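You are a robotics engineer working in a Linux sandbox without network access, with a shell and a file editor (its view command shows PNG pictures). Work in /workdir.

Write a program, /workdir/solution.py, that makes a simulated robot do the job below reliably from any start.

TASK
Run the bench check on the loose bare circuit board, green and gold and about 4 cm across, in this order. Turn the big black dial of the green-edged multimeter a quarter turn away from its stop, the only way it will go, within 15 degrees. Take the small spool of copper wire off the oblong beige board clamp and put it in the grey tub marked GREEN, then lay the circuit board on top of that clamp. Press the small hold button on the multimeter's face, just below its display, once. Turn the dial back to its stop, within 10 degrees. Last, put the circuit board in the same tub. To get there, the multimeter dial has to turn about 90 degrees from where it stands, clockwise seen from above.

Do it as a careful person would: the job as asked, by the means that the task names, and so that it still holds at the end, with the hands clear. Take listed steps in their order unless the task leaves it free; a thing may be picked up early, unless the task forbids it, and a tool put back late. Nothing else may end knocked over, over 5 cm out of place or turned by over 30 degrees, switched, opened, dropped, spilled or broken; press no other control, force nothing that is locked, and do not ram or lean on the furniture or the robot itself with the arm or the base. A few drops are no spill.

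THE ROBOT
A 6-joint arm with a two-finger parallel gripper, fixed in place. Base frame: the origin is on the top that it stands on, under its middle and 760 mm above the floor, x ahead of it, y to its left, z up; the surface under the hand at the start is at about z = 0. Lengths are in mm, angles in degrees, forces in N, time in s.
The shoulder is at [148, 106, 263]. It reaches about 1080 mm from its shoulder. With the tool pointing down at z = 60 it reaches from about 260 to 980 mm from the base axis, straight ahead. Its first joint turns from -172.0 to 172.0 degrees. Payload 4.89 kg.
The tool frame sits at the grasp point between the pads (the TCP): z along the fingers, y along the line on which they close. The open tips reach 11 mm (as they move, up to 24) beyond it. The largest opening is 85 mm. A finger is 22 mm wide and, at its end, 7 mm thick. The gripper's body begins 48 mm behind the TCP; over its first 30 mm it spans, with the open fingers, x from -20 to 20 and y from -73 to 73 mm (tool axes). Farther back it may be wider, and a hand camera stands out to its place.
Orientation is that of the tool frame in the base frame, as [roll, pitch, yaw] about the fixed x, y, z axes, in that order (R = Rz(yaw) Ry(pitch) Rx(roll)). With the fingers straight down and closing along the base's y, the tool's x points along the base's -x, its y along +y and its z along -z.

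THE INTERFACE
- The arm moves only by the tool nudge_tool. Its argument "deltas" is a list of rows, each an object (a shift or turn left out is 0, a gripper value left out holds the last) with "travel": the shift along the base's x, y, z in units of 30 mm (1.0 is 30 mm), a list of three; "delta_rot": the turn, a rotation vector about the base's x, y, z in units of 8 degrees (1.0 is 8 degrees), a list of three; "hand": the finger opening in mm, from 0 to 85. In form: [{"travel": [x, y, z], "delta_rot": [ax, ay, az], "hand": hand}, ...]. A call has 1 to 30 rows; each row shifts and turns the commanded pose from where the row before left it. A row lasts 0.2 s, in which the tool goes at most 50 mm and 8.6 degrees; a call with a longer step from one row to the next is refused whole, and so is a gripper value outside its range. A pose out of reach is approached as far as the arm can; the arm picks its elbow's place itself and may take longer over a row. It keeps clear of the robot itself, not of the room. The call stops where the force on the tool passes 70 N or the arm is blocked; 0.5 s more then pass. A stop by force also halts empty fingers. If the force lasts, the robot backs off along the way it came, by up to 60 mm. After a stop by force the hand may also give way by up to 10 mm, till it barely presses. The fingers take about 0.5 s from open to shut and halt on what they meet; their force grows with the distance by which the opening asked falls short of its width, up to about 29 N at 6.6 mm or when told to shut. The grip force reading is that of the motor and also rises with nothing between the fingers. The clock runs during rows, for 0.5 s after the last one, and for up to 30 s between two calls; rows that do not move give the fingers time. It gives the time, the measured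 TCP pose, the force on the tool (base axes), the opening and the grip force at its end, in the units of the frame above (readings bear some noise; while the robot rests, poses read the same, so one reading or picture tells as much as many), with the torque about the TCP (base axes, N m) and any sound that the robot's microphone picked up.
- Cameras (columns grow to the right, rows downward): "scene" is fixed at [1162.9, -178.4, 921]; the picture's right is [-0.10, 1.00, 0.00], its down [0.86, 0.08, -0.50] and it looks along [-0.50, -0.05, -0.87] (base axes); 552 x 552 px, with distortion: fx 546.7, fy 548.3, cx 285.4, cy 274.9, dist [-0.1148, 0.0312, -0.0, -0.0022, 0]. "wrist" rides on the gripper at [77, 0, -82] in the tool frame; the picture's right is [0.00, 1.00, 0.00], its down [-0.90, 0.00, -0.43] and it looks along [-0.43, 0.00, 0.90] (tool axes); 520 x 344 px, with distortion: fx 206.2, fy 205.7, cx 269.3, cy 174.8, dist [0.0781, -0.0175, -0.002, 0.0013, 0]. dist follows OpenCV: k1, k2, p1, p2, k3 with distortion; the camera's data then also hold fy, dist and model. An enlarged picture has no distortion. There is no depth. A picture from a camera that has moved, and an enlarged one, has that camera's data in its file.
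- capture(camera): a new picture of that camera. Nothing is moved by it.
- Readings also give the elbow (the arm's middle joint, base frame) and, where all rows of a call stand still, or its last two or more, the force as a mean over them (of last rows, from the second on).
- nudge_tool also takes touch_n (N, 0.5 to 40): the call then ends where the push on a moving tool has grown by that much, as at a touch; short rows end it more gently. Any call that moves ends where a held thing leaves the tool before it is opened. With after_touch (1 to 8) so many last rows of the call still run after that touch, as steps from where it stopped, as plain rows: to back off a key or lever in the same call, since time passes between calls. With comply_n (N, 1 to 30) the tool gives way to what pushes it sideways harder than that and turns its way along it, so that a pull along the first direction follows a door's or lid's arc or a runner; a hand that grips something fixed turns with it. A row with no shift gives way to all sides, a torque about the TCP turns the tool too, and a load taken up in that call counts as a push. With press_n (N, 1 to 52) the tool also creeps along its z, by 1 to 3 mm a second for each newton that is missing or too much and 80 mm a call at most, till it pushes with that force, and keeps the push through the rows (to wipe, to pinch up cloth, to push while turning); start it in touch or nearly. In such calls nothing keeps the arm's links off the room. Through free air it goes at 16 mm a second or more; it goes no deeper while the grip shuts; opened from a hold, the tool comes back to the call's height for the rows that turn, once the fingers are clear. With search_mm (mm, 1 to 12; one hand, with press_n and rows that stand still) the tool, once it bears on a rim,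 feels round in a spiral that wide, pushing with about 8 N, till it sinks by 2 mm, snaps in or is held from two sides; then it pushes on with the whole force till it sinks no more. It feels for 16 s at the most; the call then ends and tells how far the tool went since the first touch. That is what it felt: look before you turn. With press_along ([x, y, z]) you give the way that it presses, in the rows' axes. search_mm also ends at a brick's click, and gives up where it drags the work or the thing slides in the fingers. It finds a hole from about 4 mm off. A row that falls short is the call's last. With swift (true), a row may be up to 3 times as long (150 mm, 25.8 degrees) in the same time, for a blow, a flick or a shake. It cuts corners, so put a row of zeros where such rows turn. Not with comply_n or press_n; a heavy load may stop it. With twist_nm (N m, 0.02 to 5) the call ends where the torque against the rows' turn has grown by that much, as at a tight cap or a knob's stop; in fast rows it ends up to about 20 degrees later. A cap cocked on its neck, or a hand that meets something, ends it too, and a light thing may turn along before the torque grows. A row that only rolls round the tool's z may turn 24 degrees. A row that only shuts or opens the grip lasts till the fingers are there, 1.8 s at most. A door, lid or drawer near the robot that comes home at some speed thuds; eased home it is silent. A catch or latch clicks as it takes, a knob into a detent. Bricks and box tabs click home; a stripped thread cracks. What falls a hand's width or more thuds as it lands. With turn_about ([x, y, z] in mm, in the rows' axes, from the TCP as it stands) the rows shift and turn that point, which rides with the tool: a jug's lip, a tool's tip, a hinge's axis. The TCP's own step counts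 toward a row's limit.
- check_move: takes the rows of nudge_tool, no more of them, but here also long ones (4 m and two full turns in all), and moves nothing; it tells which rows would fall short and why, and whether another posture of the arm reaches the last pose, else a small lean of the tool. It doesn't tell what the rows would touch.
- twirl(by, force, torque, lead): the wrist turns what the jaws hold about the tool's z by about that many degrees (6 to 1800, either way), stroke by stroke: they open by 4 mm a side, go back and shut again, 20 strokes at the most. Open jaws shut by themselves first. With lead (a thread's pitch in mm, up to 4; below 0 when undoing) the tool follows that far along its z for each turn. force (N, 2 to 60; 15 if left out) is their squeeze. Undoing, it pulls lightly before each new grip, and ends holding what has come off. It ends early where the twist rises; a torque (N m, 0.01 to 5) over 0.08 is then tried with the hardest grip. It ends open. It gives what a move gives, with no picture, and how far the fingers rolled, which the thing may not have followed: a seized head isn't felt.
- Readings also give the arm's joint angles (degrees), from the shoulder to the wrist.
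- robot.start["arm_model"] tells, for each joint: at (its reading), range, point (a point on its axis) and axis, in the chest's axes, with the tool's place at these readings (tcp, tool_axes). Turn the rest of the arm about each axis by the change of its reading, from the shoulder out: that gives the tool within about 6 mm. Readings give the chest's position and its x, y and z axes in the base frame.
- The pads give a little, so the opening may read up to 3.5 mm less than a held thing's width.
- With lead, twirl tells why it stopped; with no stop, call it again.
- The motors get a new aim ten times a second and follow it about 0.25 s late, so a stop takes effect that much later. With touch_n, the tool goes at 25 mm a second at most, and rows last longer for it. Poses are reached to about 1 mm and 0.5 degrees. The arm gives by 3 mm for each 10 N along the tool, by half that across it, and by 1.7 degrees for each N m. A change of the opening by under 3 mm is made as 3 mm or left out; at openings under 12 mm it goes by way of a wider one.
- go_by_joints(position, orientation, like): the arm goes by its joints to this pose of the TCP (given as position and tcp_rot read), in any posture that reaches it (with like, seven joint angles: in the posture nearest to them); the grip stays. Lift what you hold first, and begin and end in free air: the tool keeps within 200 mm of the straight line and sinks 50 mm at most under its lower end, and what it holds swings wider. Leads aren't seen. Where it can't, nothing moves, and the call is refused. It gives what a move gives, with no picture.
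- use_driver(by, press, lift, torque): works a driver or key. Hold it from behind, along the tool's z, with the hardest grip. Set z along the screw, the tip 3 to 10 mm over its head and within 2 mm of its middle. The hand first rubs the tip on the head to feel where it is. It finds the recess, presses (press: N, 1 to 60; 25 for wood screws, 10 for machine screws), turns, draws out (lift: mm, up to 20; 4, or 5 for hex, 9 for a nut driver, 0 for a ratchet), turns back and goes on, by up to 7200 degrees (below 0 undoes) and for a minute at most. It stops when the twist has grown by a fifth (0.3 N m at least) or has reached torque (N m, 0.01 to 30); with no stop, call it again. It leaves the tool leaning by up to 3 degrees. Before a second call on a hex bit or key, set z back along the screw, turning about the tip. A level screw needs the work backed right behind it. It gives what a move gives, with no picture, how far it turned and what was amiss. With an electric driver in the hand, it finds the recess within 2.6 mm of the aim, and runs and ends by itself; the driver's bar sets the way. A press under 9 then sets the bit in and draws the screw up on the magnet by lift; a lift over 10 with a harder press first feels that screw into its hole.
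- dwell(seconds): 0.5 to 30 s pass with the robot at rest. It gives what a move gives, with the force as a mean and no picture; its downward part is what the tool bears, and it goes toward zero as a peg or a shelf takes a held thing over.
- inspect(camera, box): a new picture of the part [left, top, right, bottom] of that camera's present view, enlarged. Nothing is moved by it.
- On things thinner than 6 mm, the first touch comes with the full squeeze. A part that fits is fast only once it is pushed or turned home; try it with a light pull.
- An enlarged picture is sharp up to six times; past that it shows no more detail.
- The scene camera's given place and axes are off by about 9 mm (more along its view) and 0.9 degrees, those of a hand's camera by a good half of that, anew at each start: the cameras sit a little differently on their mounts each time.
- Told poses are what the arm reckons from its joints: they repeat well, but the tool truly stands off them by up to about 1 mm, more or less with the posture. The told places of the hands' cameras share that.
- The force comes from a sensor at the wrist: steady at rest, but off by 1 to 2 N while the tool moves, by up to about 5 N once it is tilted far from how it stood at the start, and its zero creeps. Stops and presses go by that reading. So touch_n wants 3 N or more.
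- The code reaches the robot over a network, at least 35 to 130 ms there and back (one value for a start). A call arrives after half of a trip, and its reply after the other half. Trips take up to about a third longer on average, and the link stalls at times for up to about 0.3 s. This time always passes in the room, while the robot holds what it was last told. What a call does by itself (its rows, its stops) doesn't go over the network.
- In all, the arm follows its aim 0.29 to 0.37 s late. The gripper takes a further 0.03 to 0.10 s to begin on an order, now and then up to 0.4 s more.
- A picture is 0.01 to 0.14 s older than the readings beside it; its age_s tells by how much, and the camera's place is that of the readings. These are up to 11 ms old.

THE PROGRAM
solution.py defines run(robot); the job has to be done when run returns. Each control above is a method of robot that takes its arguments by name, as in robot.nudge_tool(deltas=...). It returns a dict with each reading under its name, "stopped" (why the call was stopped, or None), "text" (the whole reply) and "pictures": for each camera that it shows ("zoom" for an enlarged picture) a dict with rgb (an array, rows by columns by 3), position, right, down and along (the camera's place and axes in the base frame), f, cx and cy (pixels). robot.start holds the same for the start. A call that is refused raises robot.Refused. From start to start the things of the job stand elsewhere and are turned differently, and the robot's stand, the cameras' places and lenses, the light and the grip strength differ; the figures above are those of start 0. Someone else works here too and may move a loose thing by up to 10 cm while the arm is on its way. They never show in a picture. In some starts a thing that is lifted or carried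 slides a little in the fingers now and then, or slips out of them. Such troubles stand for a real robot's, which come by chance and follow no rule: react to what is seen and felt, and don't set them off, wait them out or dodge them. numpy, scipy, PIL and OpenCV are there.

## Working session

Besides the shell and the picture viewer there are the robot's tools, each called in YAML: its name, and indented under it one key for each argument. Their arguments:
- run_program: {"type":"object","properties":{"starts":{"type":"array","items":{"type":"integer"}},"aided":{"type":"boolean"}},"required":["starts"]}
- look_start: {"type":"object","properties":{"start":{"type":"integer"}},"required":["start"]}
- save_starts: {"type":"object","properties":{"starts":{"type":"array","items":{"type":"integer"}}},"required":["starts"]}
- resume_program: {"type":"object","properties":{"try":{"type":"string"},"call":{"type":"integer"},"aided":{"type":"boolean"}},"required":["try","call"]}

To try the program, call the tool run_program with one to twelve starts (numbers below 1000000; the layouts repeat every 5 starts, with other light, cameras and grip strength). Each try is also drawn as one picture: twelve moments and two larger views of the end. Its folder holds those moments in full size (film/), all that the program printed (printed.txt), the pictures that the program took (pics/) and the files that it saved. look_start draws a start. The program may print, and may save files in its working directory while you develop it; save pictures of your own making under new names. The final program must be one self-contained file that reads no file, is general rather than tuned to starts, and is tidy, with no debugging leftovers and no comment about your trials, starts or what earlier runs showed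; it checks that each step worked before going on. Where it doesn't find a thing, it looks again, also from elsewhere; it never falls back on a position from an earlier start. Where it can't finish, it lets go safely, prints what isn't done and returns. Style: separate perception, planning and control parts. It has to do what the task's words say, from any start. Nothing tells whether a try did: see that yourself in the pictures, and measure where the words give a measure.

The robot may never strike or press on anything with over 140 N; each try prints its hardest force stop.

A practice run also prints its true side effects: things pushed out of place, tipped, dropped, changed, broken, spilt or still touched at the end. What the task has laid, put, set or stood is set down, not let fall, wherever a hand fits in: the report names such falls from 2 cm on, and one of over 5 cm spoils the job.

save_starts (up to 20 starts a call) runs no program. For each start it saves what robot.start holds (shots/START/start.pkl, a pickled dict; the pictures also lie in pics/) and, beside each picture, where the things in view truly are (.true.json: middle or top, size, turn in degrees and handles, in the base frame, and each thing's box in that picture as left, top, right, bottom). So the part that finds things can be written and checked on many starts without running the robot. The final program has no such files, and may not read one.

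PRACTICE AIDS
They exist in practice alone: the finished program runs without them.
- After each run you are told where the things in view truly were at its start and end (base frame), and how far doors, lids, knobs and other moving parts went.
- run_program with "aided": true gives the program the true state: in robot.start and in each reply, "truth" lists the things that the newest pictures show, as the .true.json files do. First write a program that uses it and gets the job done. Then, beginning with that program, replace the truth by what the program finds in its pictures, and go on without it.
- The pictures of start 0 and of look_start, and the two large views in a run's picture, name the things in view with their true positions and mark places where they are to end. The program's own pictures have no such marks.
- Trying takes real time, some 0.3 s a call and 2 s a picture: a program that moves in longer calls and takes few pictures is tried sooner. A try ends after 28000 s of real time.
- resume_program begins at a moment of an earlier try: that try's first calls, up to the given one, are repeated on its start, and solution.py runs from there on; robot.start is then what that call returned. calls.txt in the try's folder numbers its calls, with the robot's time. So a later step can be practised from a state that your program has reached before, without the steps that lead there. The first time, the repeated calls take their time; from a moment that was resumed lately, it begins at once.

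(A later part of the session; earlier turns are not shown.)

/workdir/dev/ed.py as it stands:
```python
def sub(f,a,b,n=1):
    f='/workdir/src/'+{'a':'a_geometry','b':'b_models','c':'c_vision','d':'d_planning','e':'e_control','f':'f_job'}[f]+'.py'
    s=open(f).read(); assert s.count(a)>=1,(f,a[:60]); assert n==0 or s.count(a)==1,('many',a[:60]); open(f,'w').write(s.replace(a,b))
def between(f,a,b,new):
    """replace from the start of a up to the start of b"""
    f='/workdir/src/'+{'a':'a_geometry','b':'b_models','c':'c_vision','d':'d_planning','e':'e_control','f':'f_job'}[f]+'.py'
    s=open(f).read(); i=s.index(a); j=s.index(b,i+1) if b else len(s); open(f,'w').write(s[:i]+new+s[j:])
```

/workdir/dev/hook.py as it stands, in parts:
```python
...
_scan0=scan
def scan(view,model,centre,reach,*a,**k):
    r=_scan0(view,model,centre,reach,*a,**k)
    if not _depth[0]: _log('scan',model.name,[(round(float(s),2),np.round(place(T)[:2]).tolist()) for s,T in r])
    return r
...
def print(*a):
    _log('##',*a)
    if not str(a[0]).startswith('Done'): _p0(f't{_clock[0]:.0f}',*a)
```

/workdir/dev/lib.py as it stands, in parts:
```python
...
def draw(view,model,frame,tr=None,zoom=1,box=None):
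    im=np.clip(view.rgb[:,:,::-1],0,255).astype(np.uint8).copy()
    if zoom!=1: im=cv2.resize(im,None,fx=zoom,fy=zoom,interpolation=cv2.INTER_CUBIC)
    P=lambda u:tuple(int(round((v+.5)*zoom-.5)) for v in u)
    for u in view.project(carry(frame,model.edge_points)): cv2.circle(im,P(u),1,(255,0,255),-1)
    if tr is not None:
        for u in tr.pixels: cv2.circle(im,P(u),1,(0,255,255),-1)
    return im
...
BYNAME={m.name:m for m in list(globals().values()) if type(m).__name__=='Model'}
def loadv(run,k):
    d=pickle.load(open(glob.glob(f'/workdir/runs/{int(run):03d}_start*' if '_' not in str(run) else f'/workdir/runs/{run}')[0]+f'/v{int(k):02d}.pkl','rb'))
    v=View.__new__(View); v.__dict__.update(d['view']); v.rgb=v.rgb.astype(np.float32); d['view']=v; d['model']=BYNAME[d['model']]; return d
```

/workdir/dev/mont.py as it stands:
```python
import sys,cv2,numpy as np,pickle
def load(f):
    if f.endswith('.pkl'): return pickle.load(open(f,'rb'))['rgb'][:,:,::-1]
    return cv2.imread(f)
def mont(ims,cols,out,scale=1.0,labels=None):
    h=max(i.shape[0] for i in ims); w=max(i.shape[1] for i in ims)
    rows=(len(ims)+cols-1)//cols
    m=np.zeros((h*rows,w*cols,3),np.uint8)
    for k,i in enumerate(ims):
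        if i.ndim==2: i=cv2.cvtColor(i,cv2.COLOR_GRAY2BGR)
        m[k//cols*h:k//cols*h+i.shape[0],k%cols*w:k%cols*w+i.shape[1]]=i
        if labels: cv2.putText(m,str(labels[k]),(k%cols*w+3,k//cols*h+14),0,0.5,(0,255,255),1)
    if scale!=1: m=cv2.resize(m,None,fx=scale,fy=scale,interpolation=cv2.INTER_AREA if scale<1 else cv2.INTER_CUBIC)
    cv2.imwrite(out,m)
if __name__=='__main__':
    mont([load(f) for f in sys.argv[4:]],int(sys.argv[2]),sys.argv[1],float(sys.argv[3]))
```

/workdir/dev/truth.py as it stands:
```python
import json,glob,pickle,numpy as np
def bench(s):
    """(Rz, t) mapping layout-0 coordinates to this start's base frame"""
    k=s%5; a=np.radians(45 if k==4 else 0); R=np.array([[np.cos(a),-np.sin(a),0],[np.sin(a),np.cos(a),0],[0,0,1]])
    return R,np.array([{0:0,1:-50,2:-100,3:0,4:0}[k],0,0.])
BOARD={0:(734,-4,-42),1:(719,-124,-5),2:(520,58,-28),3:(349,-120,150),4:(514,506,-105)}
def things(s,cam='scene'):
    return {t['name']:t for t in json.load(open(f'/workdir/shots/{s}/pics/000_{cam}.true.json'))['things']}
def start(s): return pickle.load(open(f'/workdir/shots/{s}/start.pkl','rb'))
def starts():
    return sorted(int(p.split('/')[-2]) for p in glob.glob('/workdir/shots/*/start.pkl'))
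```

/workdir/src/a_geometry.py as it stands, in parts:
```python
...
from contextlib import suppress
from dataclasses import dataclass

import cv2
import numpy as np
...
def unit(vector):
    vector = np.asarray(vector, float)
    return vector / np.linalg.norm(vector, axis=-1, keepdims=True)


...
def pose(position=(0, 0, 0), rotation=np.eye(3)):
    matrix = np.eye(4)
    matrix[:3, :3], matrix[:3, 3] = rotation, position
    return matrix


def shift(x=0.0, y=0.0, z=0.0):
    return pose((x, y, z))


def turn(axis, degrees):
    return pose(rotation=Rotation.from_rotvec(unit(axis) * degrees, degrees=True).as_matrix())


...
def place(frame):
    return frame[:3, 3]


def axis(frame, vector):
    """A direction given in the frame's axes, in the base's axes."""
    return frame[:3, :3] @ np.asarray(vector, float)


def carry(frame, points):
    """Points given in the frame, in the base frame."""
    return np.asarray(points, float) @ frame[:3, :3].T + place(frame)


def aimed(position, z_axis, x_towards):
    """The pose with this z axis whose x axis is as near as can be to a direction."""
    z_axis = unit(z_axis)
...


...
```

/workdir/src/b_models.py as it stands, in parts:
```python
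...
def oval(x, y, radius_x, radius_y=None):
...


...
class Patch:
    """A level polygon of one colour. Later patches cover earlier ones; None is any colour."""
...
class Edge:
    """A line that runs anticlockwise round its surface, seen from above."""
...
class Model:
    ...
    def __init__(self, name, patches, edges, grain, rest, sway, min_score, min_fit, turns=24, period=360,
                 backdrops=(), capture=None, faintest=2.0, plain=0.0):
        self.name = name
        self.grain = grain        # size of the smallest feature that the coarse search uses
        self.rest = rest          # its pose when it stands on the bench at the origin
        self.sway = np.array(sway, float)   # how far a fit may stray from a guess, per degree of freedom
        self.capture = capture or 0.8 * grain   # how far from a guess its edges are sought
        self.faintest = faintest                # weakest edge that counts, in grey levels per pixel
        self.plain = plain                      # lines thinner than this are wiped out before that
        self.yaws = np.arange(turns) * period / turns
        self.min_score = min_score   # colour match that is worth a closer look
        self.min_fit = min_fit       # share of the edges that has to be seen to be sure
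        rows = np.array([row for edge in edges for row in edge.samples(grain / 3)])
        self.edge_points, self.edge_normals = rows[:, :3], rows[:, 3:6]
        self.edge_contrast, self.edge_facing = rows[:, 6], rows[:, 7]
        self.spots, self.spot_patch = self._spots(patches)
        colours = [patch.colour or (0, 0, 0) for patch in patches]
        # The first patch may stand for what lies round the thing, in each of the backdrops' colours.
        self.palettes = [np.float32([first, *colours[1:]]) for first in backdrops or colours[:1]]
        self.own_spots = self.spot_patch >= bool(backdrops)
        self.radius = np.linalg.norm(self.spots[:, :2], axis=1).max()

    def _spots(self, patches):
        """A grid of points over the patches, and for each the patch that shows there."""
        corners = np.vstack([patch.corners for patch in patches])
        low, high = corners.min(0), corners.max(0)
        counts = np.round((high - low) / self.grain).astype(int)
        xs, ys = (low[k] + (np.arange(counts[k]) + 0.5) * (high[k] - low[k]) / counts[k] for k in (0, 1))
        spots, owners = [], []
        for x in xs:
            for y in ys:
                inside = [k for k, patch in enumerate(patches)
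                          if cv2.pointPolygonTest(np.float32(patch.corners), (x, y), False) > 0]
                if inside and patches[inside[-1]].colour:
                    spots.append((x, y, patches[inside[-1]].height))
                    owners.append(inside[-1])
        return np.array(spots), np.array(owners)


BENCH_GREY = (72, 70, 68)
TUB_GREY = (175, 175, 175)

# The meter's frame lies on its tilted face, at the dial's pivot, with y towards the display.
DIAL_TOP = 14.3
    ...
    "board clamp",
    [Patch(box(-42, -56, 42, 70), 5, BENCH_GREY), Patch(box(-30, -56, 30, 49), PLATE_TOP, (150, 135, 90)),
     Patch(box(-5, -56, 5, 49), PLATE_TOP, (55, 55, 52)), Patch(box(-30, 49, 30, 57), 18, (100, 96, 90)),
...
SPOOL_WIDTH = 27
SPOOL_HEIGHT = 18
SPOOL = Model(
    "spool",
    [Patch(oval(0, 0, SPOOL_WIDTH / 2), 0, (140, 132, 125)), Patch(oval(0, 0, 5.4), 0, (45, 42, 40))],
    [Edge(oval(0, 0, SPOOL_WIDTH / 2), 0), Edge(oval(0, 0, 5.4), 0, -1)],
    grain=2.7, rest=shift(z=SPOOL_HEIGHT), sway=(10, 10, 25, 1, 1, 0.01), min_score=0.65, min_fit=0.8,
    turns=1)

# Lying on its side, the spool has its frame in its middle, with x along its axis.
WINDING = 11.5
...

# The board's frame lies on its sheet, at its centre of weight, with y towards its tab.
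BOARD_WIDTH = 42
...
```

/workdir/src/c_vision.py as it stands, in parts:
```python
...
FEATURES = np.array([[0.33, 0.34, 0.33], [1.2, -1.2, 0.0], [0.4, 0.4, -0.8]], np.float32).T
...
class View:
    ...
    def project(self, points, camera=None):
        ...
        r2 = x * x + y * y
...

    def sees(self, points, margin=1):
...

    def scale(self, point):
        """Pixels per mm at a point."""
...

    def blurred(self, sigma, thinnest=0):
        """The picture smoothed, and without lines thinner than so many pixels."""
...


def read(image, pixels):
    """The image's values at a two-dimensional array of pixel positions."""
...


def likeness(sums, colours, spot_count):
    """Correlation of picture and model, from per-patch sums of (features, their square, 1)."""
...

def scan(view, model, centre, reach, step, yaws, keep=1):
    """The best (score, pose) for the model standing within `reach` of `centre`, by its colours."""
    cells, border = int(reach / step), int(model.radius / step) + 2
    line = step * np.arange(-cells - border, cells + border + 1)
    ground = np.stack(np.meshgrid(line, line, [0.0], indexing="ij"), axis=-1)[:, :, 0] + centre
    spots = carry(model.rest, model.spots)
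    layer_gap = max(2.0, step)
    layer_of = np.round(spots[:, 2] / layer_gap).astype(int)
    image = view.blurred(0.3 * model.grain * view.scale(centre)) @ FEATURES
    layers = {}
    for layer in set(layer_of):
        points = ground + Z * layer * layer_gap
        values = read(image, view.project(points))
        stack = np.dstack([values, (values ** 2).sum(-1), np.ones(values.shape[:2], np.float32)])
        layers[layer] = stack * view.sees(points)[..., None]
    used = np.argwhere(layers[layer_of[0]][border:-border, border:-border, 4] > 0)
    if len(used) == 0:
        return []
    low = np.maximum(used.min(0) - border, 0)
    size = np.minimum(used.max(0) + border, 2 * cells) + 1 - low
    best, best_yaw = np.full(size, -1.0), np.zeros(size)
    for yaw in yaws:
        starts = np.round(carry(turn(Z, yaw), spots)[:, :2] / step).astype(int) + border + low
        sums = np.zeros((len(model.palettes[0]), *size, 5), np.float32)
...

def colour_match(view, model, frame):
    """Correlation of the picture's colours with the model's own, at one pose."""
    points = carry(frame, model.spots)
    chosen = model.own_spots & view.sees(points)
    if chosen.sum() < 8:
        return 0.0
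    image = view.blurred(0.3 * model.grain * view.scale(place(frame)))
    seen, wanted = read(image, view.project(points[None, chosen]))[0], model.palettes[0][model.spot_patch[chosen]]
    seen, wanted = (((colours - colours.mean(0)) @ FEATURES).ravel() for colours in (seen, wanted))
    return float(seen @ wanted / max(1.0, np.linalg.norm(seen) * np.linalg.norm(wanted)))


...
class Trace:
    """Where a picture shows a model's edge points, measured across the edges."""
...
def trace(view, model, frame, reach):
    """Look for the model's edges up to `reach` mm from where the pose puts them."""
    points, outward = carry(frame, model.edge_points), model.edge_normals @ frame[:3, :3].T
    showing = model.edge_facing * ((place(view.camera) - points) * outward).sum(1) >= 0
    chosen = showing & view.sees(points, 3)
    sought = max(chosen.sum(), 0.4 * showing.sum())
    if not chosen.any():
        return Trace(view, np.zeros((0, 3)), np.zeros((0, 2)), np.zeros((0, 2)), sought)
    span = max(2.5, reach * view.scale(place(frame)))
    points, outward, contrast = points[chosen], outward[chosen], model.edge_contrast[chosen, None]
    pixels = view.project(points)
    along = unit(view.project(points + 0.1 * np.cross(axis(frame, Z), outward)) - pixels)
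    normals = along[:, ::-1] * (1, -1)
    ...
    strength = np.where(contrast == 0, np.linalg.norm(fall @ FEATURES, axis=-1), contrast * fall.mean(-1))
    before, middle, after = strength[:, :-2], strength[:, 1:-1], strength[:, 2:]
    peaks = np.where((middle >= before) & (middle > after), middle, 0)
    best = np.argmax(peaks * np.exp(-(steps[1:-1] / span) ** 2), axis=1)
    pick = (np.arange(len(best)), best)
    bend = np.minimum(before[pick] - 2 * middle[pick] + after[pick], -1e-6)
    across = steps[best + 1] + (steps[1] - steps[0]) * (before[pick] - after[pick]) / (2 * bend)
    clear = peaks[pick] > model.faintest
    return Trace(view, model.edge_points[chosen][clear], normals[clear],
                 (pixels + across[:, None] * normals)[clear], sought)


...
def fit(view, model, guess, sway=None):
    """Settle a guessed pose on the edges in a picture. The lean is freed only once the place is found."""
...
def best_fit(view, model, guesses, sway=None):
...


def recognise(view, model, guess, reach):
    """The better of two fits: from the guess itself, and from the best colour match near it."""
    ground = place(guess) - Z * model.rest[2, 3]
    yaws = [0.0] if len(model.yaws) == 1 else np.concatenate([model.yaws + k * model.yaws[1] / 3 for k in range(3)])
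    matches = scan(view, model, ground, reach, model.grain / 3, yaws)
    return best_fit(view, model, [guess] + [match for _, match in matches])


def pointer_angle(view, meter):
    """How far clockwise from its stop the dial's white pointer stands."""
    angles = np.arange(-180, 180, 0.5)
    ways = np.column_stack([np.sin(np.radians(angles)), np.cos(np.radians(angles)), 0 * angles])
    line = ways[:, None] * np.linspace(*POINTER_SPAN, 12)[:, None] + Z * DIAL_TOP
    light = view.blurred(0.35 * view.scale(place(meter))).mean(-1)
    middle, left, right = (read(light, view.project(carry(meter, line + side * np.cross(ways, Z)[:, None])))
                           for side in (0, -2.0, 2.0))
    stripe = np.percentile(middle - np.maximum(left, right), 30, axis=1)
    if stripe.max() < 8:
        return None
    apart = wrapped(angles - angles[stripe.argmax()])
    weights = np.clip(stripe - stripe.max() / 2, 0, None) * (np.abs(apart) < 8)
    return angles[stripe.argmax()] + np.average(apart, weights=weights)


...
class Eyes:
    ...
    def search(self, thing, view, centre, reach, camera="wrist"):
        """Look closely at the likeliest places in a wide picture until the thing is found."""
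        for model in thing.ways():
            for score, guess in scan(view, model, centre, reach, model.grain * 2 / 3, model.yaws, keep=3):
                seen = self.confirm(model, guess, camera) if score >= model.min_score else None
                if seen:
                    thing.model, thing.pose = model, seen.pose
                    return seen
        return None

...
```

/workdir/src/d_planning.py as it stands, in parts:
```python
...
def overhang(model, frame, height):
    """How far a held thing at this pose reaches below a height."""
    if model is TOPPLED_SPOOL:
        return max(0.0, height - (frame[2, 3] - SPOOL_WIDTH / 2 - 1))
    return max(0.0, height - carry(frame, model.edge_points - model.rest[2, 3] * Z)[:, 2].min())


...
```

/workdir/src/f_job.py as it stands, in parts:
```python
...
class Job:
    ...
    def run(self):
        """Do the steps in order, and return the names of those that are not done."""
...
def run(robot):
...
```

View /workdir/pics/a.png

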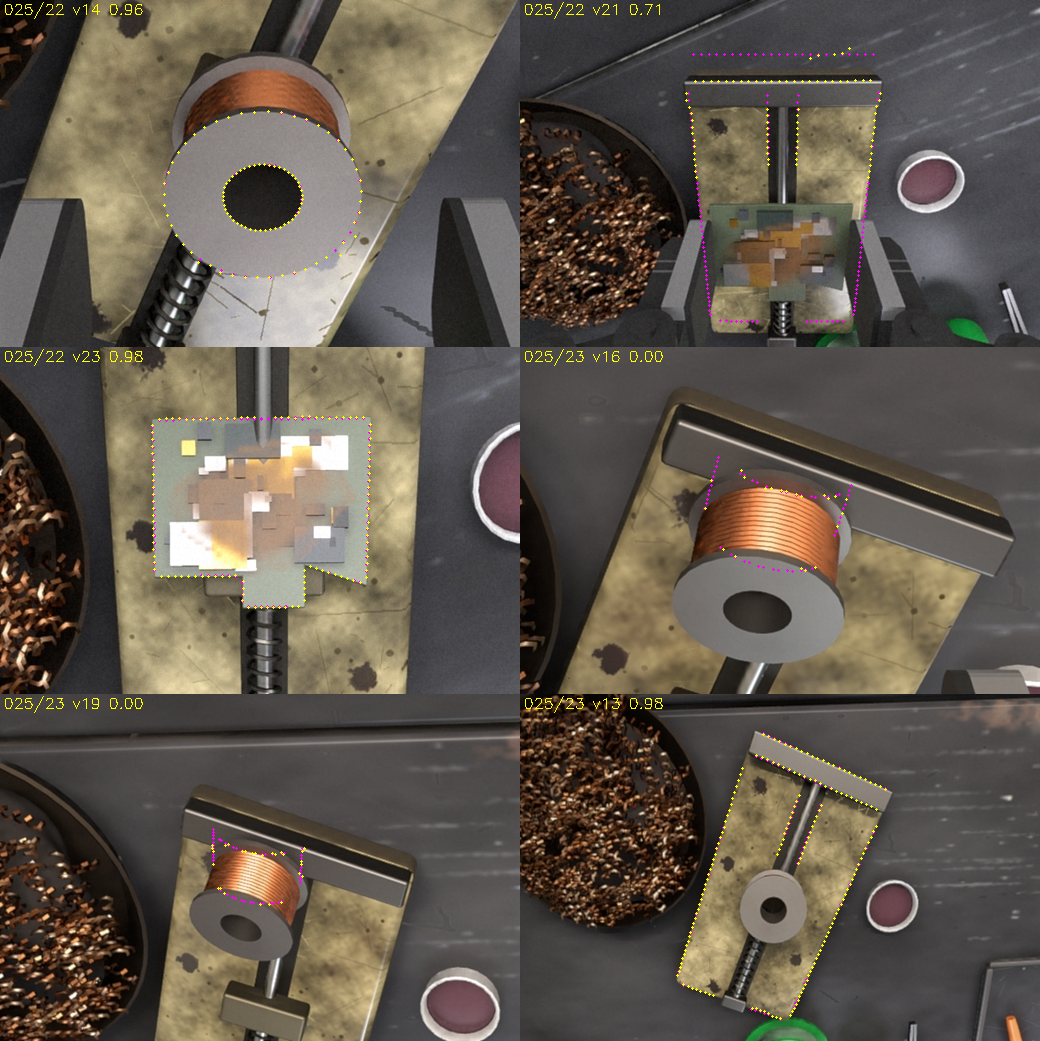

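```bash
cd /workdir/dev; cp -r ../src ../src_ctx3; cat lib.py t_all.py; python3 - <<'E'
from ed import *
sub('a','from dataclasses import dataclass\n','from dataclasses import dataclass\nfrom functools import lru_cache\n')
# ---- models
sub('b','''        self.yaws = np.arange(turns) * period / turns
''','''        self.turns, self.period = turns, period
''')
sub('b','''    def _spots(self, patches):''','''    def stances(self, fine):
        """The poses at the origin that a search tries."""
        count = self.turns * (3 if fine and self.turns > 1 else 1)
        return [turn(Z, k * self.period / count) @ self.rest for k in range(count)]

    def aspect(self, frame, sight):
        """The model that shows the thing to a camera in this direction, and that model's pose."""
        return self, frame

    def _spots(self, patches):''')
between('b','# Lying on its side, the spool has','# The board\'s frame lies','''
def spool_picture(angle):
    """The patches and edges of a spool whose axis is tipped from the line of sight, z, towards x."""
    def ring(radius, along):
        return carry(turn(Y, angle), np.column_stack([oval(0, 0, radius), np.broadcast_to(along, 48)]))

    def patch(colour, *rings):
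        points = np.vstack(rings)
        return Patch(cv2.convexHull(np.float32(points[:, :2]))[:, 0], points[:, 2].mean(), colour)

    def edge(points, **kind):
        return Edge(points[:, :2], points[:, 2], **kind)

    rim, core, face, inside = SPOOL_WIDTH / 2, 11.5, SPOOL_HEIGHT / 2, 7.2
    flange = patch((100, 96, 92), ring(rim, face), ring(rim, inside))
    patches = [patch(BENCH_GREY, ring(rim + 6, face + 5), ring(rim + 6, -face - 5)),
               patch(None, ring(rim + 1, face + 1), ring(rim + 1, -face - 1)),
               patch((185, 110, 68), ring(core, inside), ring(core, -inside)),
               flange, patch(SPOOL_GREY, ring(rim, face)), patch(HOLE_GREY, ring(HOLE, face))]
    sides = np.array([ring(core, along)[[12, 36]] for along in np.linspace(inside, -inside, 9)[:-1]])
    winding = np.vstack([sides[:, 0], ring(core, -inside)[12:37], sides[::-1, 1]])
    winding = winding[[cv2.pointPolygonTest(flange.corners, (x, y), True) < -1 for x, y, _ in winding]]
    edges = [edge(ring(rim, np.where(oval(0, 0, 1)[:, 0] > 0, face, inside)))]
    edges += [edge(winding, closed=False)] * (len(winding) > 1) + [edge(ring(HOLE, face)[::2], contrast=-1)] * (angle < 70)
    return patches, edges


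class FallenSpool(Model):
    """The spool lying any way up. Its frame lies in its middle, with z along its axis."""

    def __init__(self, angle=0):
        super().__init__("fallen spool", *spool_picture(angle), grain=3, rest=shift(z=15), sway=(10, 10, 10, 10, 10, 0.01),
                         min_score=0.55, min_fit=0.65, backdrops=(BENCH_GREY, TUB_GREY, CLAMP_BEIGE))

    def stances(self, fine):
        leans, step = ((20, 38, 55, 72, 90), 15) if fine else ((45, 90), 30)
        return [self.rest @ turn(Z, yaw) @ turn(Y, lean) for lean in leans for yaw in range(0, 360, step)]

    def aspect(self, frame, sight):
        spindle = axis(frame, Z) * np.copysign(1, axis(frame, Z) @ sight)
        angle = np.degrees(np.arccos(min(1.0, spindle @ unit(sight))))
        return tipped_spool(round(angle)), aimed(place(frame), sight, spindle + 1e-6 * axis(frame, X))


tipped_spool = lru_cache(maxsize=None)(FallenSpool)
FALLEN_SPOOL = FallenSpool()

''')
sub('b','''SPOOL_HEIGHT = 18
''','''SPOOL_HEIGHT = 18
HOLE = 5.4
SPOOL_GREY, HOLE_GREY = (140, 132, 125), (45, 42, 40)
''')
sub('b','''    [Patch(oval(0, 0, SPOOL_WIDTH / 2), 0, (140, 132, 125)), Patch(oval(0, 0, 5.4), 0, (45, 42, 40))],
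    [Edge(oval(0, 0, SPOOL_WIDTH / 2), 0), Edge(oval(0, 0, 5.4), 0, -1)],''','''    [Patch(oval(0, 0, SPOOL_WIDTH / 2), 0, SPOOL_GREY), Patch(oval(0, 0, HOLE), 0, HOLE_GREY)],
    [Edge(oval(0, 0, SPOOL_WIDTH / 2), 0), Edge(oval(0, 0, HOLE), 0, -1)],''')
sub('b','TUB_GREY = (175, 175, 175)\n','TUB_GREY = (175, 175, 175)\nCLAMP_BEIGE = (150, 135, 90)\n')
sub('b','PLATE_TOP, (150, 135, 90))','PLATE_TOP, CLAMP_BEIGE)')
# ---- vision
between('c','def scan(view','    used = np.argwhere','''def scan(view, model, centre, reach, fine=False, keep=1):
    """The best (score, pose) for the model standing within `reach` of `centre`, by its colours."""
    step = model.grain / 3 * (1 if fine else 2)
    stances = model.stances(fine)
    aspects = [model.aspect(stance, place(view.camera) - centre if fine else Z) for stance in stances]
    spot_sets = [(carry(frame, look.spots), look.spot_patch) for look, frame in aspects]
    all_spots = np.vstack([spots for spots, _ in spot_sets])
    cells, border = int(reach / step), int(np.abs(all_spots[:, :2]).max() / step) + 2
    line = step * np.arange(-cells - border, cells + border + 1)
    ground = np.stack(np.meshgrid(line, line, [0.0], indexing="ij"), axis=-1)[:, :, 0] + centre
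    layer_gap = max(2.0, step)
    image = view.blurred(0.3 * model.grain * view.scale(centre)) @ FEATURES
    layers = {}
    for layer in set(np.round(all_spots[:, 2] / layer_gap)):
        points = ground + Z * layer * layer_gap
        values = read(image, view.project(points))
        stack = np.dstack([values, (values ** 2).sum(-1), np.ones(values.shape[:2], np.float32)])
        layers[layer] = stack * view.sees(points)[..., None]
''')
between('c','    used = np.argwhere','def colour_match','''    used = np.argwhere(layers[min(layers)][border:-border, border:-border, 4] > 0)
    if len(used) == 0:
        return []
    low = np.maximum(used.min(0) - border, 0)
    size = np.minimum(used.max(0) + border, 2 * cells) + 1 - low
    best, best_stance = np.full(size, -1.0), np.zeros(size, int)
    for number, (spots, patches) in enumerate(spot_sets):
        starts = np.round(spots[:, :2] / step).astype(int) + border + low
        sums = np.zeros((len(model.palettes[0]), *size, 5), np.float32)
        for (i, j), layer, patch in zip(starts, np.round(spots[:, 2] / layer_gap), patches):
            sums[patch] += layers[layer][i:i + size[0], j:j + size[1]]
        score = np.max([likeness(sums, colours @ FEATURES, len(spots)) for colours in model.palettes], axis=0)
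        best_stance[score > best] = number
        best = np.maximum(best, score)
    found, apart = [], int(0.6 * border)
    while len(found) < keep and best.max() > 0:
        i, j = np.unravel_index(best.argmax(), best.shape)
        found.append((best[i, j], pose(ground[i + low[0] + border, j + low[1] + border]) @ stances[best_stance[i, j]]))
        best[max(0, i - apart):i + apart, max(0, j - apart):j + apart] = -1
    return found


''')
sub('b','''        self.radius = np.linalg.norm(self.spots[:, :2], axis=1).max()
''','')
sub('c','''    """Correlation of the picture's colours with the model's own, at one pose."""
''','''    """Correlation of the picture's colours with the model's own, at one pose."""
    model, frame = model.aspect(frame, place(view.camera) - place(frame))
''')
sub('c','''    """Look for the model's edges up to `reach` mm from where the pose puts them."""
''','''    """Look for the model's edges up to `reach` mm from where the pose puts them."""
    to_own = np.linalg.inv(frame)
    model, frame = model.aspect(frame, place(view.camera) - place(frame))
''')
sub('c','''    return Trace(view, model.edge_points[chosen][clear], normals[clear],
                 (pixels + across[:, None] * normals)[clear], sought)''','''    return Trace(view, carry(to_own, points[clear]), normals[clear], (pixels + across[:, None] * normals)[clear], sought)''')
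between('c','def recognise(','def pointer_angle','''def recognise(view, model, guess, reach):
    """The best of the fits from the guess, from the best colour match near it and, in doubt, from next to that."""
    matches = scan(view, model, place(guess) - Z * model.rest[2, 3], reach, fine=True)
    seen = best_fit(view, model, [guess] + [match for _, match in matches])
    if 0.3 < seen.fit < 0.92:
        seen = best_fit(view, model, [seen.pose @ pose(1.1 * model.grain * way) for way in (0 * X, X, -X, Y, -Y)])
    return seen


''')
sub('c','scan(view, model, centre, reach, model.grain * 2 / 3, model.yaws, keep=3)','scan(view, model, centre, reach, keep=3)')
sub('d','TOPPLED_SPOOL','FALLEN_SPOOL',0)
sub('f','TOPPLED_SPOOL','FALLEN_SPOOL',0)
E
```

```text
import glob,sys,json,pickle
exec(''.join(open(f).read() for f in sorted(glob.glob('/workdir/src/[a-x]_*.py'))))
from truth import *
from mont import mont
def draw(view,model,frame,tr=None,zoom=1,box=None):
    im=np.clip(view.rgb[:,:,::-1],0,255).astype(np.uint8).copy()
    if zoom!=1: im=cv2.resize(im,None,fx=zoom,fy=zoom,interpolation=cv2.INTER_CUBIC)
    P=lambda u:tuple(int(round((v+.5)*zoom-.5)) for v in u)
    for u in view.project(carry(frame,model.edge_points)): cv2.circle(im,P(u),1,(255,0,255),-1)
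    if tr is not None:
        for u in tr.pixels: cv2.circle(im,P(u),1,(0,255,255),-1)
    return im
def true_pose(s,name):
    R,t=bench(s); B=pose(t,R)
    if name=='meter': return B@aimed((943.8,-393.5,56.2),(0.008,0.4306,0.9025),np.array((-0.9997,0.0234,-0.002)))
    if name=='tub': return B@shift(790,-380,3)
    if name=='clamp': return B@shift(317,-255,0)@turn(Z,-22)
    if name=='spool': return B@shift(317,-255,38)
    x,y,a=BOARDS[s%5]; return shift(x,y,1.2)@turn(Z,a+180)@shift(0,-1.5,0)
import truth; BOARDS=truth.BOARD
exec(open('/workdir/src/b_models.py').read())
MODELS=dict(meter=METER,tub=TUB,clamp=CLAMP,spool=SPOOL,board=BOARD)
def err(T,s,name):
    G=true_pose(s,name); return np.round(np.r_[place(T)-place(G),wrapped(heading(axis(T,X))-heading(axis(G,X)))],1)
BYNAME={m.name:m for m in list(globals().values()) if type(m).__name__=='Model'}
def loadv(run,k):
    d=pickle.load(open(glob.glob(f'/workdir/runs/{int(run):03d}_start*' if '_' not in str(run) else f'/workdir/runs/{run}')[0]+f'/v{int(k):02d}.pkl','rb'))
    v=View.__new__(View); v.__dict__.update(d['view']); v.rgb=v.rgb.astype(np.float32); d['view']=v; d['model']=BYNAME[d['model']]; return d
from lib import *
from multiprocessing import Pool
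def one(p):
    run,k=p.split('/')[-2],p.split('/')[-1][1:-4]
    d=loadv(run,k)
    if sys.argv[1] not in d['model'].name: return
    lg=[l for l in open(f'/workdir/runs/{run}/log.txt') if l.startswith(f'v{k} ')][0]
    if ' fit ' in lg[:9]: s=fit(d['view'],d['model'],d['guess'],(3,3,5,10,10,5))
    else: s=recognise(d['view'],d['model'],d['guess'],14)
    P=s.pose
    return f"{run[:3]}/{run.split('start')[1]} v{k} {lg[4:7]} {d['fit']:.2f}->{s.fit:.2f} col {colour_match(d['view'],d['model'],P):.2f} {np.round(place(P),1)} d{np.linalg.norm(place(P)-place(d['pose'])):.1f} t{tilt(P):.0f}"
if __name__=='__main__':
    ps=[p for r in sys.argv[2:] for p in sorted(glob.glob(f'/workdir/runs/{r}*/v*.pkl'))]
    for r in Pool(2).map(one,ps):
        if r: print(r)
```

```bash
cd /workdir/dev; python3 - <<'E'
s=open('lib.py').read()
s=s.replace("    for u in view.project(carry(frame,model.edge_points))","    model,frame=model.aspect(frame,place(view.camera)-place(frame))\n    for u in view.project(carry(frame,model.edge_points))")
s=s.replace("if type(m).__name__=='Model'}","if isinstance(m,Model)}; BYNAME['spool on its side']=FALLEN_SPOOL")
s=s.replace("d['view']=v; d['model']=","d['view']=v\n    if d['model']=='spool on its side': d['guess']=d['guess']@turn(Y,90); d['pose']=d['pose']@turn(Y,90)\n    d['model']=")
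open('lib.py','w').write(s)
E
cat > t_fallen.py <<'E'
from lib import *
import time
ims=[];lab=[]
for a in sys.argv[1:]:
    if '_' in a: run=a; continue
    d=loadv(run,a); g=d['guess']
    if d['model'] is SPOOL: g=shift(z=-9)@g@turn(Y,90)
    t=time.time(); s=recognise(d['view'],FALLEN_SPOOL,g,14)
    print(run,a,d['model'].name,f"{d['fit']:.2f}->{s.fit:.2f} col {s.colour:.2f}",np.round(place(s.pose),1),np.round(axis(s.pose,Z),2),'old',np.round(place(d['pose']),1),f'{time.time()-t:.1f}s')
    im=draw(d['view'],FALLEN_SPOOL,s.pose,s.trace); ims.append(cv2.resize(im,(390,260))); lab.append(f'{run[:3]} v{a} {s.fit:.2f}')
mont(ims,3,'/workdir/pics/a.png',1,lab)
E
python3 t_fallen.py 025_start23 16 19 20 21 18 14 024_start9 20 21 22 24 25 16
```

```text
025_start23 16 fallen spool 0.00->0.78 col 0.69 [ 324.2 -212.5   28.2] [-0.15 -0.41  0.9 ] old [ 327.2 -208.5   10.5] 1.5s
025_start23 19 fallen spool 0.00->0.44 col 0.46 [ 305.5 -235.5  -33.4] [-0.35 -0.66  0.67] old [ 327.9 -203.    16.6] 0.8s
025_start23 20 fallen spool 0.00->0.00 col 0.00 [ 443.9 -325.4   13.5] [0.97 0.26 0.  ] old [ 443.9 -325.4   13.5] 0.2s
025_start23 21 fallen spool 0.45->0.44 col 0.44 [ 358.9 -118.3   19.8] [-0.25 -0.91  0.32] old [ 355.9 -115.9   12.8] 0.7s
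025_start23 18 spool 0.44->0.45 col 0.22 [ 500.4 -425.6   12.1] [0.04 0.34 0.94] old [ 499.6 -420.9   17.3] 0.8s
025_start23 14 spool 0.96->0.91 col 0.80 [ 316.9 -254.8   29.8] [-0.   -0.06  1.  ] old [ 316.9 -254.6   38.9] 0.8s
024_start9 20 fallen spool 0.95->0.71 col 0.43 [738.3 418.4  14.1] [-0.63  0.77 -0.01] old [737.9 418.7  17. ] 0.6s
024_start9 21 fallen spool 1.00->0.81 col 0.64 [739.1 419.4   8.7] [-0.64  0.77  0.03] old [737.9 417.6  18.5] 0.7s
024_start9 22 fallen spool 0.91->0.85 col 0.61 [739.4 419.   10.5] [-0.64  0.77  0.02] old [735.8 415.5  18.7] 0.9s
024_start9 24 fallen spool 0.89->0.68 col 0.00 [763.8 390.3  68.6] [-0.68  0.73 -0.12] old [761.7 389.1  69.1] 1.1s
024_start9 25 fallen spool 0.59->0.00 col 0.00 [835.5 308.2   6.4] [-0.7   0.71 -0.02] old [844.5 317.2   9.2] 0.4s
024_start9 16 spool 0.84->0.95 col 0.94 [770.6 385.6  14.4] [-0.29  0.27  0.92] old [768.2 387.8  21.8] 0.3s
```

View /workdir/pics/a.png

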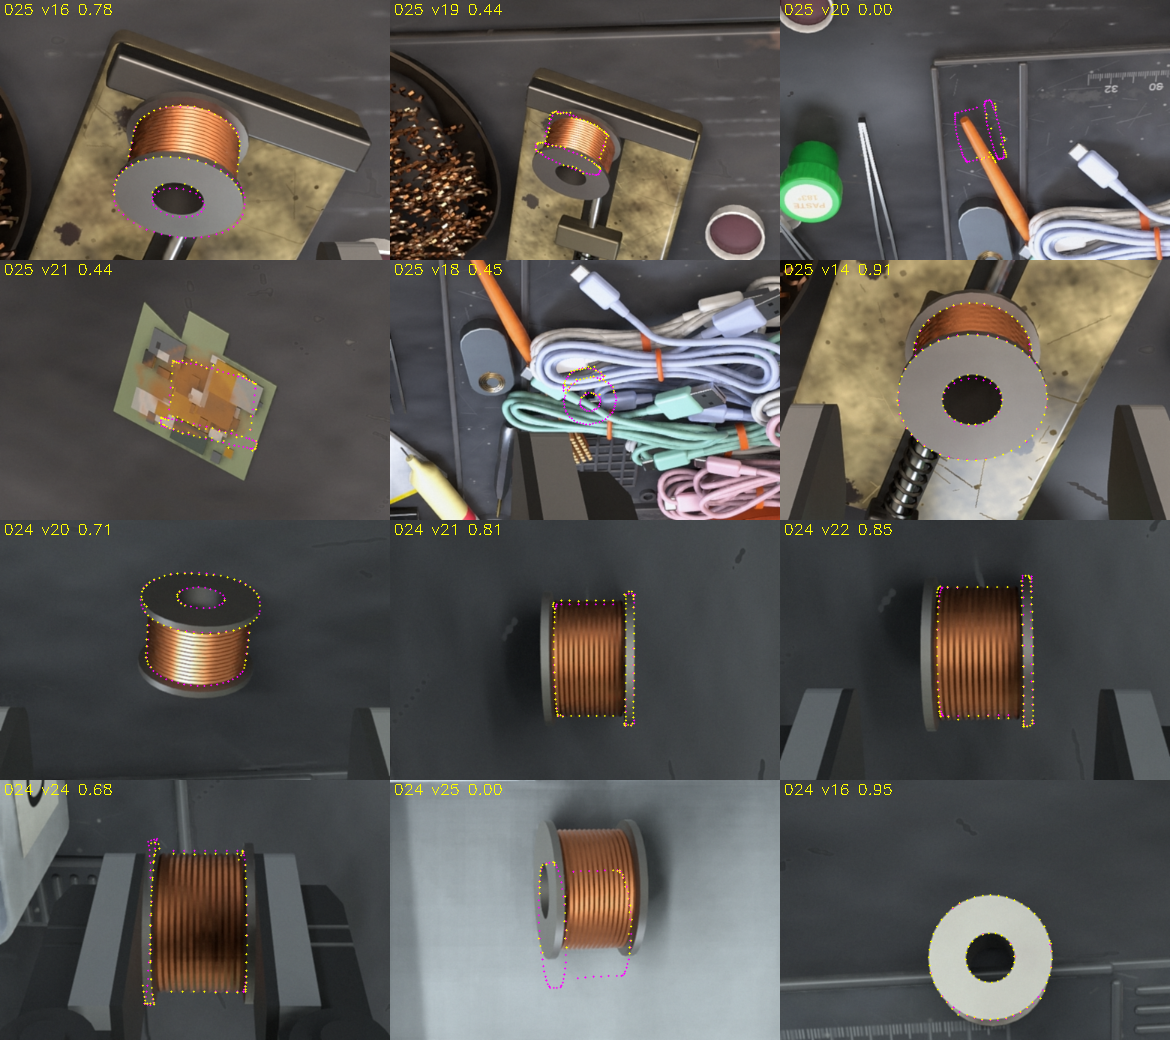

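```bash
cd /workdir/dev; python3 - <<'E'
from ed import *
between('b','    def stances(self, fine):\n        """The poses','    def aspect(self, frame, sight):\n        """The model','')
sub('b','''        self.turns, self.period = turns, period
''','''        self.rests = [rest @ turn(Y, lean) for lean in leans]
        self.turns, self.period = turns, period
''')
sub('b','backdrops=(), capture=None','leans=(0,), backdrops=(), capture=None')
between('b','    def stances(self, fine):\n        leans','    def aspect(self, frame, sight):\n        spindle','')
sub('b','min_score=0.55, min_fit=0.65, backdrops','min_score=0.55, min_fit=0.65, turns=12, leans=(90, 72, 55, 38, 20),\n                         backdrops')
sub('b','SPOOL_WIDTH / 2, 11.5, SPOOL_HEIGHT / 2, 7.2','SPOOL_WIDTH / 2, 11.7, SPOOL_HEIGHT / 2, 7.2')
sub('b','patch(SPOOL_GREY, ring(rim, face))','patch((110, 106, 102), ring(rim, face))')
sub('c','def scan(view, model, centre, reach, fine=False, keep=1):','def scan(view, model, rests, centre, reach, fine=False, keep=1):')
sub('c','''    stances = model.stances(fine)
''','''    turns = model.turns * (3 if fine and model.turns > 1 else 1)
    stances = [turn(Z, k * model.period / turns) @ rest for k in range(turns) for rest in rests]
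''')
sub('c','''    matches = scan(view, model, place(guess) - Z * model.rest[2, 3], reach, fine=True)
    seen = best_fit(view, model, [guess] + [match for _, match in matches])''','''    ground = place(guess) - Z * model.rest[2, 3]
    matches = [match for rest in model.rests for _, match in scan(view, model, [rest], ground, reach, fine=True)]
    seen = best_fit(view, model, [guess] + matches)''')
sub('c','scan(view, model, centre, reach, keep=3)','scan(view, model, model.rests[::2], centre, reach, keep=3)')
s=open('hook.py').read()
s=s.replace("def scan(view,model,centre,reach,*a,**k):\n    r=_scan0(view,model,centre,reach,*a,**k)","def scan(view,model,*a,**k):\n    r=_scan0(view,model,*a,**k)")
open('hook.py','w').write(s)
E
python3 t_fallen.py 025_start23 16 19 20 21 18 14 024_start9 20 21 22 24 25 16 26; cat > /tmp/d.py <<'E'
from lib import *
d=loadv('024_start9',25); m=FALLEN_SPOOL
for r in m.rests:
    (s,g),=scan(d['view'],m,[r],place(d['guess'])-15*Z,14,fine=True); t=trace(d['view'],m,g,m.capture); f=fit(d['view'],m,g)
    print(round(s,2),np.round(place(g),1),np.round(axis(g,Z),2),len(t.points),t.sought,f.fit,len(f.trace.points),d['view'].scale(place(g)))
E
PYTHONPATH=. python3 /tmp/d.py
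```

```text
025_start23 16 fallen spool 0.00->0.78 col 0.74 [ 324.1 -213.7   26.4] [-0.15 -0.33  0.93] old [ 327.2 -208.5   10.5] 1.6s
025_start23 19 fallen spool 0.00->0.93 col 0.75 [ 324.1 -213.8   21.3] [-0.16 -0.35  0.92] old [ 327.9 -203.    16.6] 0.9s
025_start23 20 fallen spool 0.00->0.00 col 0.00 [ 443.9 -325.4   13.5] [0.97 0.26 0.  ] old [ 443.9 -325.4   13.5] 0.7s
025_start23 21 fallen spool 0.45->0.41 col 0.44 [ 359.3 -117.5   23. ] [-0.25 -0.92  0.31] old [ 355.9 -115.9   12.8] 1.4s
025_start23 18 spool 0.44->0.52 col 0.31 [ 503.4 -438.3    2.8] [-0.16  0.88  0.46] old [ 499.6 -420.9   17.3] 1.6s
025_start23 14 spool 0.96->0.88 col 0.66 [ 316.9 -255.2   29.2] [-0.   -0.04  1.  ] old [ 316.9 -254.6   38.9] 1.3s
024_start9 20 fallen spool 0.95->0.70 col 0.58 [738.7 417.9  12.7] [-0.63  0.77 -0.  ] old [737.9 418.7  17. ] 1.1s
024_start9 21 fallen spool 1.00->0.83 col 0.63 [738.7 419.1   9.4] [-0.63  0.77  0.02] old [737.9 417.6  18.5] 1.0s
024_start9 22 fallen spool 0.91->0.80 col 0.18 [739.7 418.5  11.2] [-0.62  0.78 -0.04] old [735.8 415.5  18.7] 0.9s
024_start9 24 fallen spool 0.89->0.70 col 0.54 [767.5 392.1  64.1] [ 0.63 -0.75  0.2 ] old [761.7 389.1  69.1] 1.3s
024_start9 25 fallen spool 0.59->0.45 col 0.64 [842.4 315.6  21.3] [ 0.71 -0.63  0.3 ] old [844.5 317.2   9.2] 1.1s
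024_start9 16 spool 0.84->0.95 col 0.95 [770.6 385.6  14.3] [-0.29  0.27  0.92] old [768.2 387.8  21.8] 0.6s
024_start9 26 fallen spool 0.84->0.85 col 0.75 [840.2 316.1  16. ] [-0.69  0.72 -0.  ] old [841.4 315.   10.3] 1.2sTraceback (most recent call last):
  File "/tmp/d.py", line 1, in <module>
    from lib import *
  File "/workdir/dev/lib.py", line 2, in <module>
    exec(''.join(open(f).read() for f in sorted(glob.glob('/workdir/src/[a-x]_*.py'))))
    ~~~~^^^^^^^^^^^^^^^^^^^^^^^^^^^^^^^^^^^^^^^^^^^^^^^^^^^^^^^^^^^^^^^^^^^^^^^^^^^^^^^
  File "<string>", line 12, in <module>
ModuleNotFoundError: No module named 'cv2'
```

```bash
cd /workdir/dev; python3 - <<'E'
from ed import *
sub('b','patch(None, ring(rim + 1, face + 1), ring(rim + 1, -face - 1))','patch((100, 96, 92), ring(rim, face + 1), ring(rim, -face - 1))')
sub('b','*spool_picture(angle), grain=3,','*spool_picture(angle), grain=3.6, plain=0.8,')
E
python3 t_fallen.py 025_start23 16 19 20 21 18 024_start9 20 21 22 24 25 16 26
```

```text
025_start23 16 fallen spool 0.00->0.84 col 0.64 [ 324.2 -214.    25.5] [-0.15 -0.33  0.93] old [ 327.2 -208.5   10.5] 2.9s
025_start23 19 fallen spool 0.00->0.94 col 0.69 [ 324.2 -213.7   21.4] [-0.16 -0.35  0.92] old [ 327.9 -203.    16.6] 1.1s
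025_start23 20 fallen spool 0.00->0.00 col 0.00 [ 443.9 -325.4   13.5] [0.97 0.26 0.  ] old [ 443.9 -325.4   13.5] 0.3s
025_start23 21 fallen spool 0.45->0.49 col 0.53 [ 351.4 -119.9    6.6] [ 0.02 -0.9   0.43] old [ 355.9 -115.9   12.8] 1.9s
025_start23 18 spool 0.44->0.45 col 0.61 [ 5.052e+02 -4.490e+02 -1.000e-01] [-0.37  0.89  0.28] old [ 499.6 -420.9   17.3] 1.4s
024_start9 20 fallen spool 0.95->0.69 col 0.49 [738.7 417.9  11.8] [-0.63  0.78 -0.08] old [737.9 418.7  17. ] 2.2s
024_start9 21 fallen spool 1.00->0.65 col 0.59 [738.3 417.3  20.4] [-0.62  0.78 -0.05] old [737.9 417.6  18.5] 1.9s
024_start9 22 fallen spool 0.91->0.64 col 0.61 [735.8 415.7  18.1] [-0.64  0.77  0.03] old [735.8 415.5  18.7] 2.1s
024_start9 24 fallen spool 0.89->0.65 col 0.65 [763.8 390.6  69.7] [-0.68  0.72 -0.12] old [761.7 389.1  69.1] 2.3s
024_start9 25 fallen spool 0.59->0.62 col 0.72 [842.1 315.3  18.9] [ 0.7  -0.69  0.2 ] old [844.5 317.2   9.2] 2.0s
024_start9 16 spool 0.84->0.95 col 0.69 [770.6 385.5  14.2] [-0.29  0.28  0.92] old [768.2 387.8  21.8] 0.9s
024_start9 26 fallen spool 0.84->0.58 col 0.72 [842.2 315.   17.8] [ 0.71 -0.68  0.19] old [841.4 315.   10.3] 2.3s
```

View /workdir/pics/a.png

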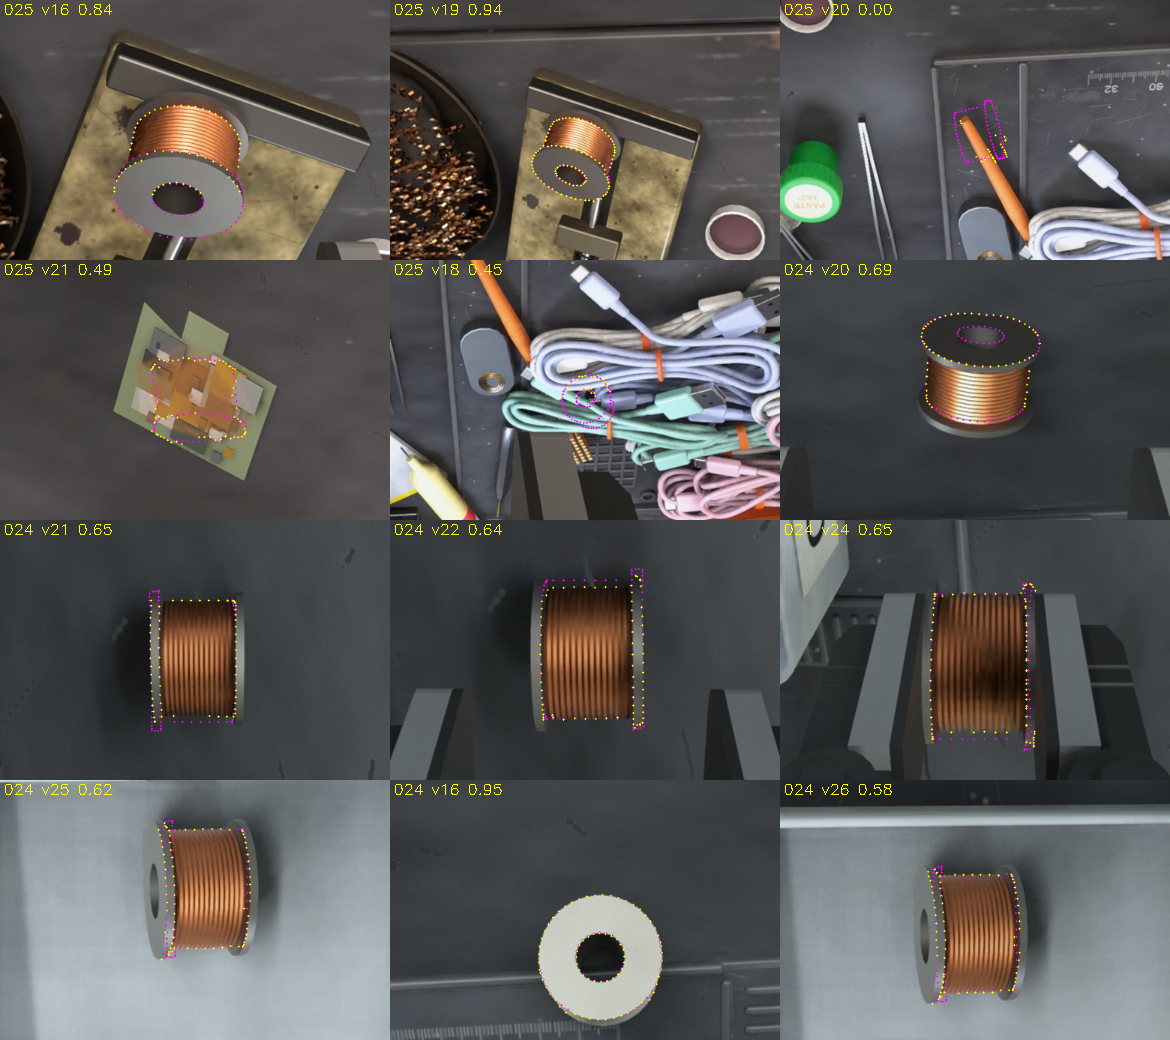

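```bash
cd /workdir/dev; cat > t_geo.py <<'E'
import lib
from lib import *
from multiprocessing import Pool
src=open('/workdir/src/b_models.py').read()
V=[loadv('024_start9',k) for k in (20,21,22,24,25,26)]+[loadv('025_start23',k) for k in (16,19)]
G=[aimed(p,a,Z+0.01*X) for p,a in [((738.5,418,13),(-.63,.77,0))]*3+[((763,390.5,69),(-.68,.72,-.1))]+[((841,316,19),(.7,-.7,0))]*2+[((324.2,-213.8,23.5),(-.15,-.34,.93))]*2]
def one(p):
    core,inside,face,plain=p
    exec(src.replace('SPOOL_WIDTH / 2, 11.7, SPOOL_HEIGHT / 2, 7.2',f'SPOOL_WIDTH / 2, {core}, {face}, {inside}').replace('plain=0.8',f'plain={plain}'),lib.__dict__)
    S=[lib.best_fit(d['view'],lib.FALLEN_SPOOL,[shift(z=z)@g for z in (-3,3)]) for d,g in zip(V,G)]
    return p,round(np.mean([s.fit for s in S]),3),[round(s.fit,2) for s in S],[round(s.pose[2,3]) for s in S]
R=Pool(2).map(one,[(c,i,f,p) for c in (11.2,11.5,11.9) for i in (7.0,7.3,7.6) for f in (8.8,9.1) for p in (0,0.5)])
for r in sorted(R,key=lambda r:-r[1])[:8]: print(str(r).replace('np.float64',''))
E
time python3 t_geo.py
```

```text
((11.5, 7.0, 8.8, 0), (0.862), [(0.73), (0.86), (0.8), (0.77), (0.95), (0.95), (0.86), (0.96)], [15, 14, 14, 66, 21, 21, 26, 26])
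((11.9, 7.3, 8.8, 0), (0.859), [(0.69), (0.86), (0.84), (0.76), (0.95), (0.93), (0.89), (0.95)], [11, 7, 9, 62, 15, 16, 24, 19])
((11.9, 7.0, 9.1, 0), (0.841), [(0.71), (0.82), (0.78), (0.7), (0.95), (0.95), (0.9), (0.91)], [11, 8, 11, 64, 17, 18, 23, 20])
((11.9, 7.0, 8.8, 0), (0.833), [(0.71), (0.74), (0.78), (0.69), (0.93), (0.95), (0.9), (0.95)], [11, 12, 11, 64, 18, 18, 23, 22])
((11.9, 7.6, 9.1, 0), (0.832), [(0.72), (0.79), (0.77), (0.87), (0.87), (0.86), (0.89), (0.89)], [9, 8, 11, 64, 21, 17, 24, 15])
((11.5, 7.0, 9.1, 0), (0.831), [(0.68), (0.86), (0.81), (0.74), (0.94), (0.92), (0.78), (0.92)], [14, 14, 14, 66, 20, 20, 26, 24])
((11.9, 7.3, 9.1, 0), (0.828), [(0.71), (0.81), (0.81), (0.76), (0.85), (0.85), (0.89), (0.95)], [11, 6, 9, 62, 14, 13, 24, 17])
((11.5, 7.3, 8.8, 0), (0.815), [(0.72), (0.79), (0.77), (0.84), (0.81), (0.81), (0.84), (0.95)], [14, 15, 16, 68, 15, 15, 27, 24])
real	0m49.797s
user	1m27.335s
sys	0m2.304s
```

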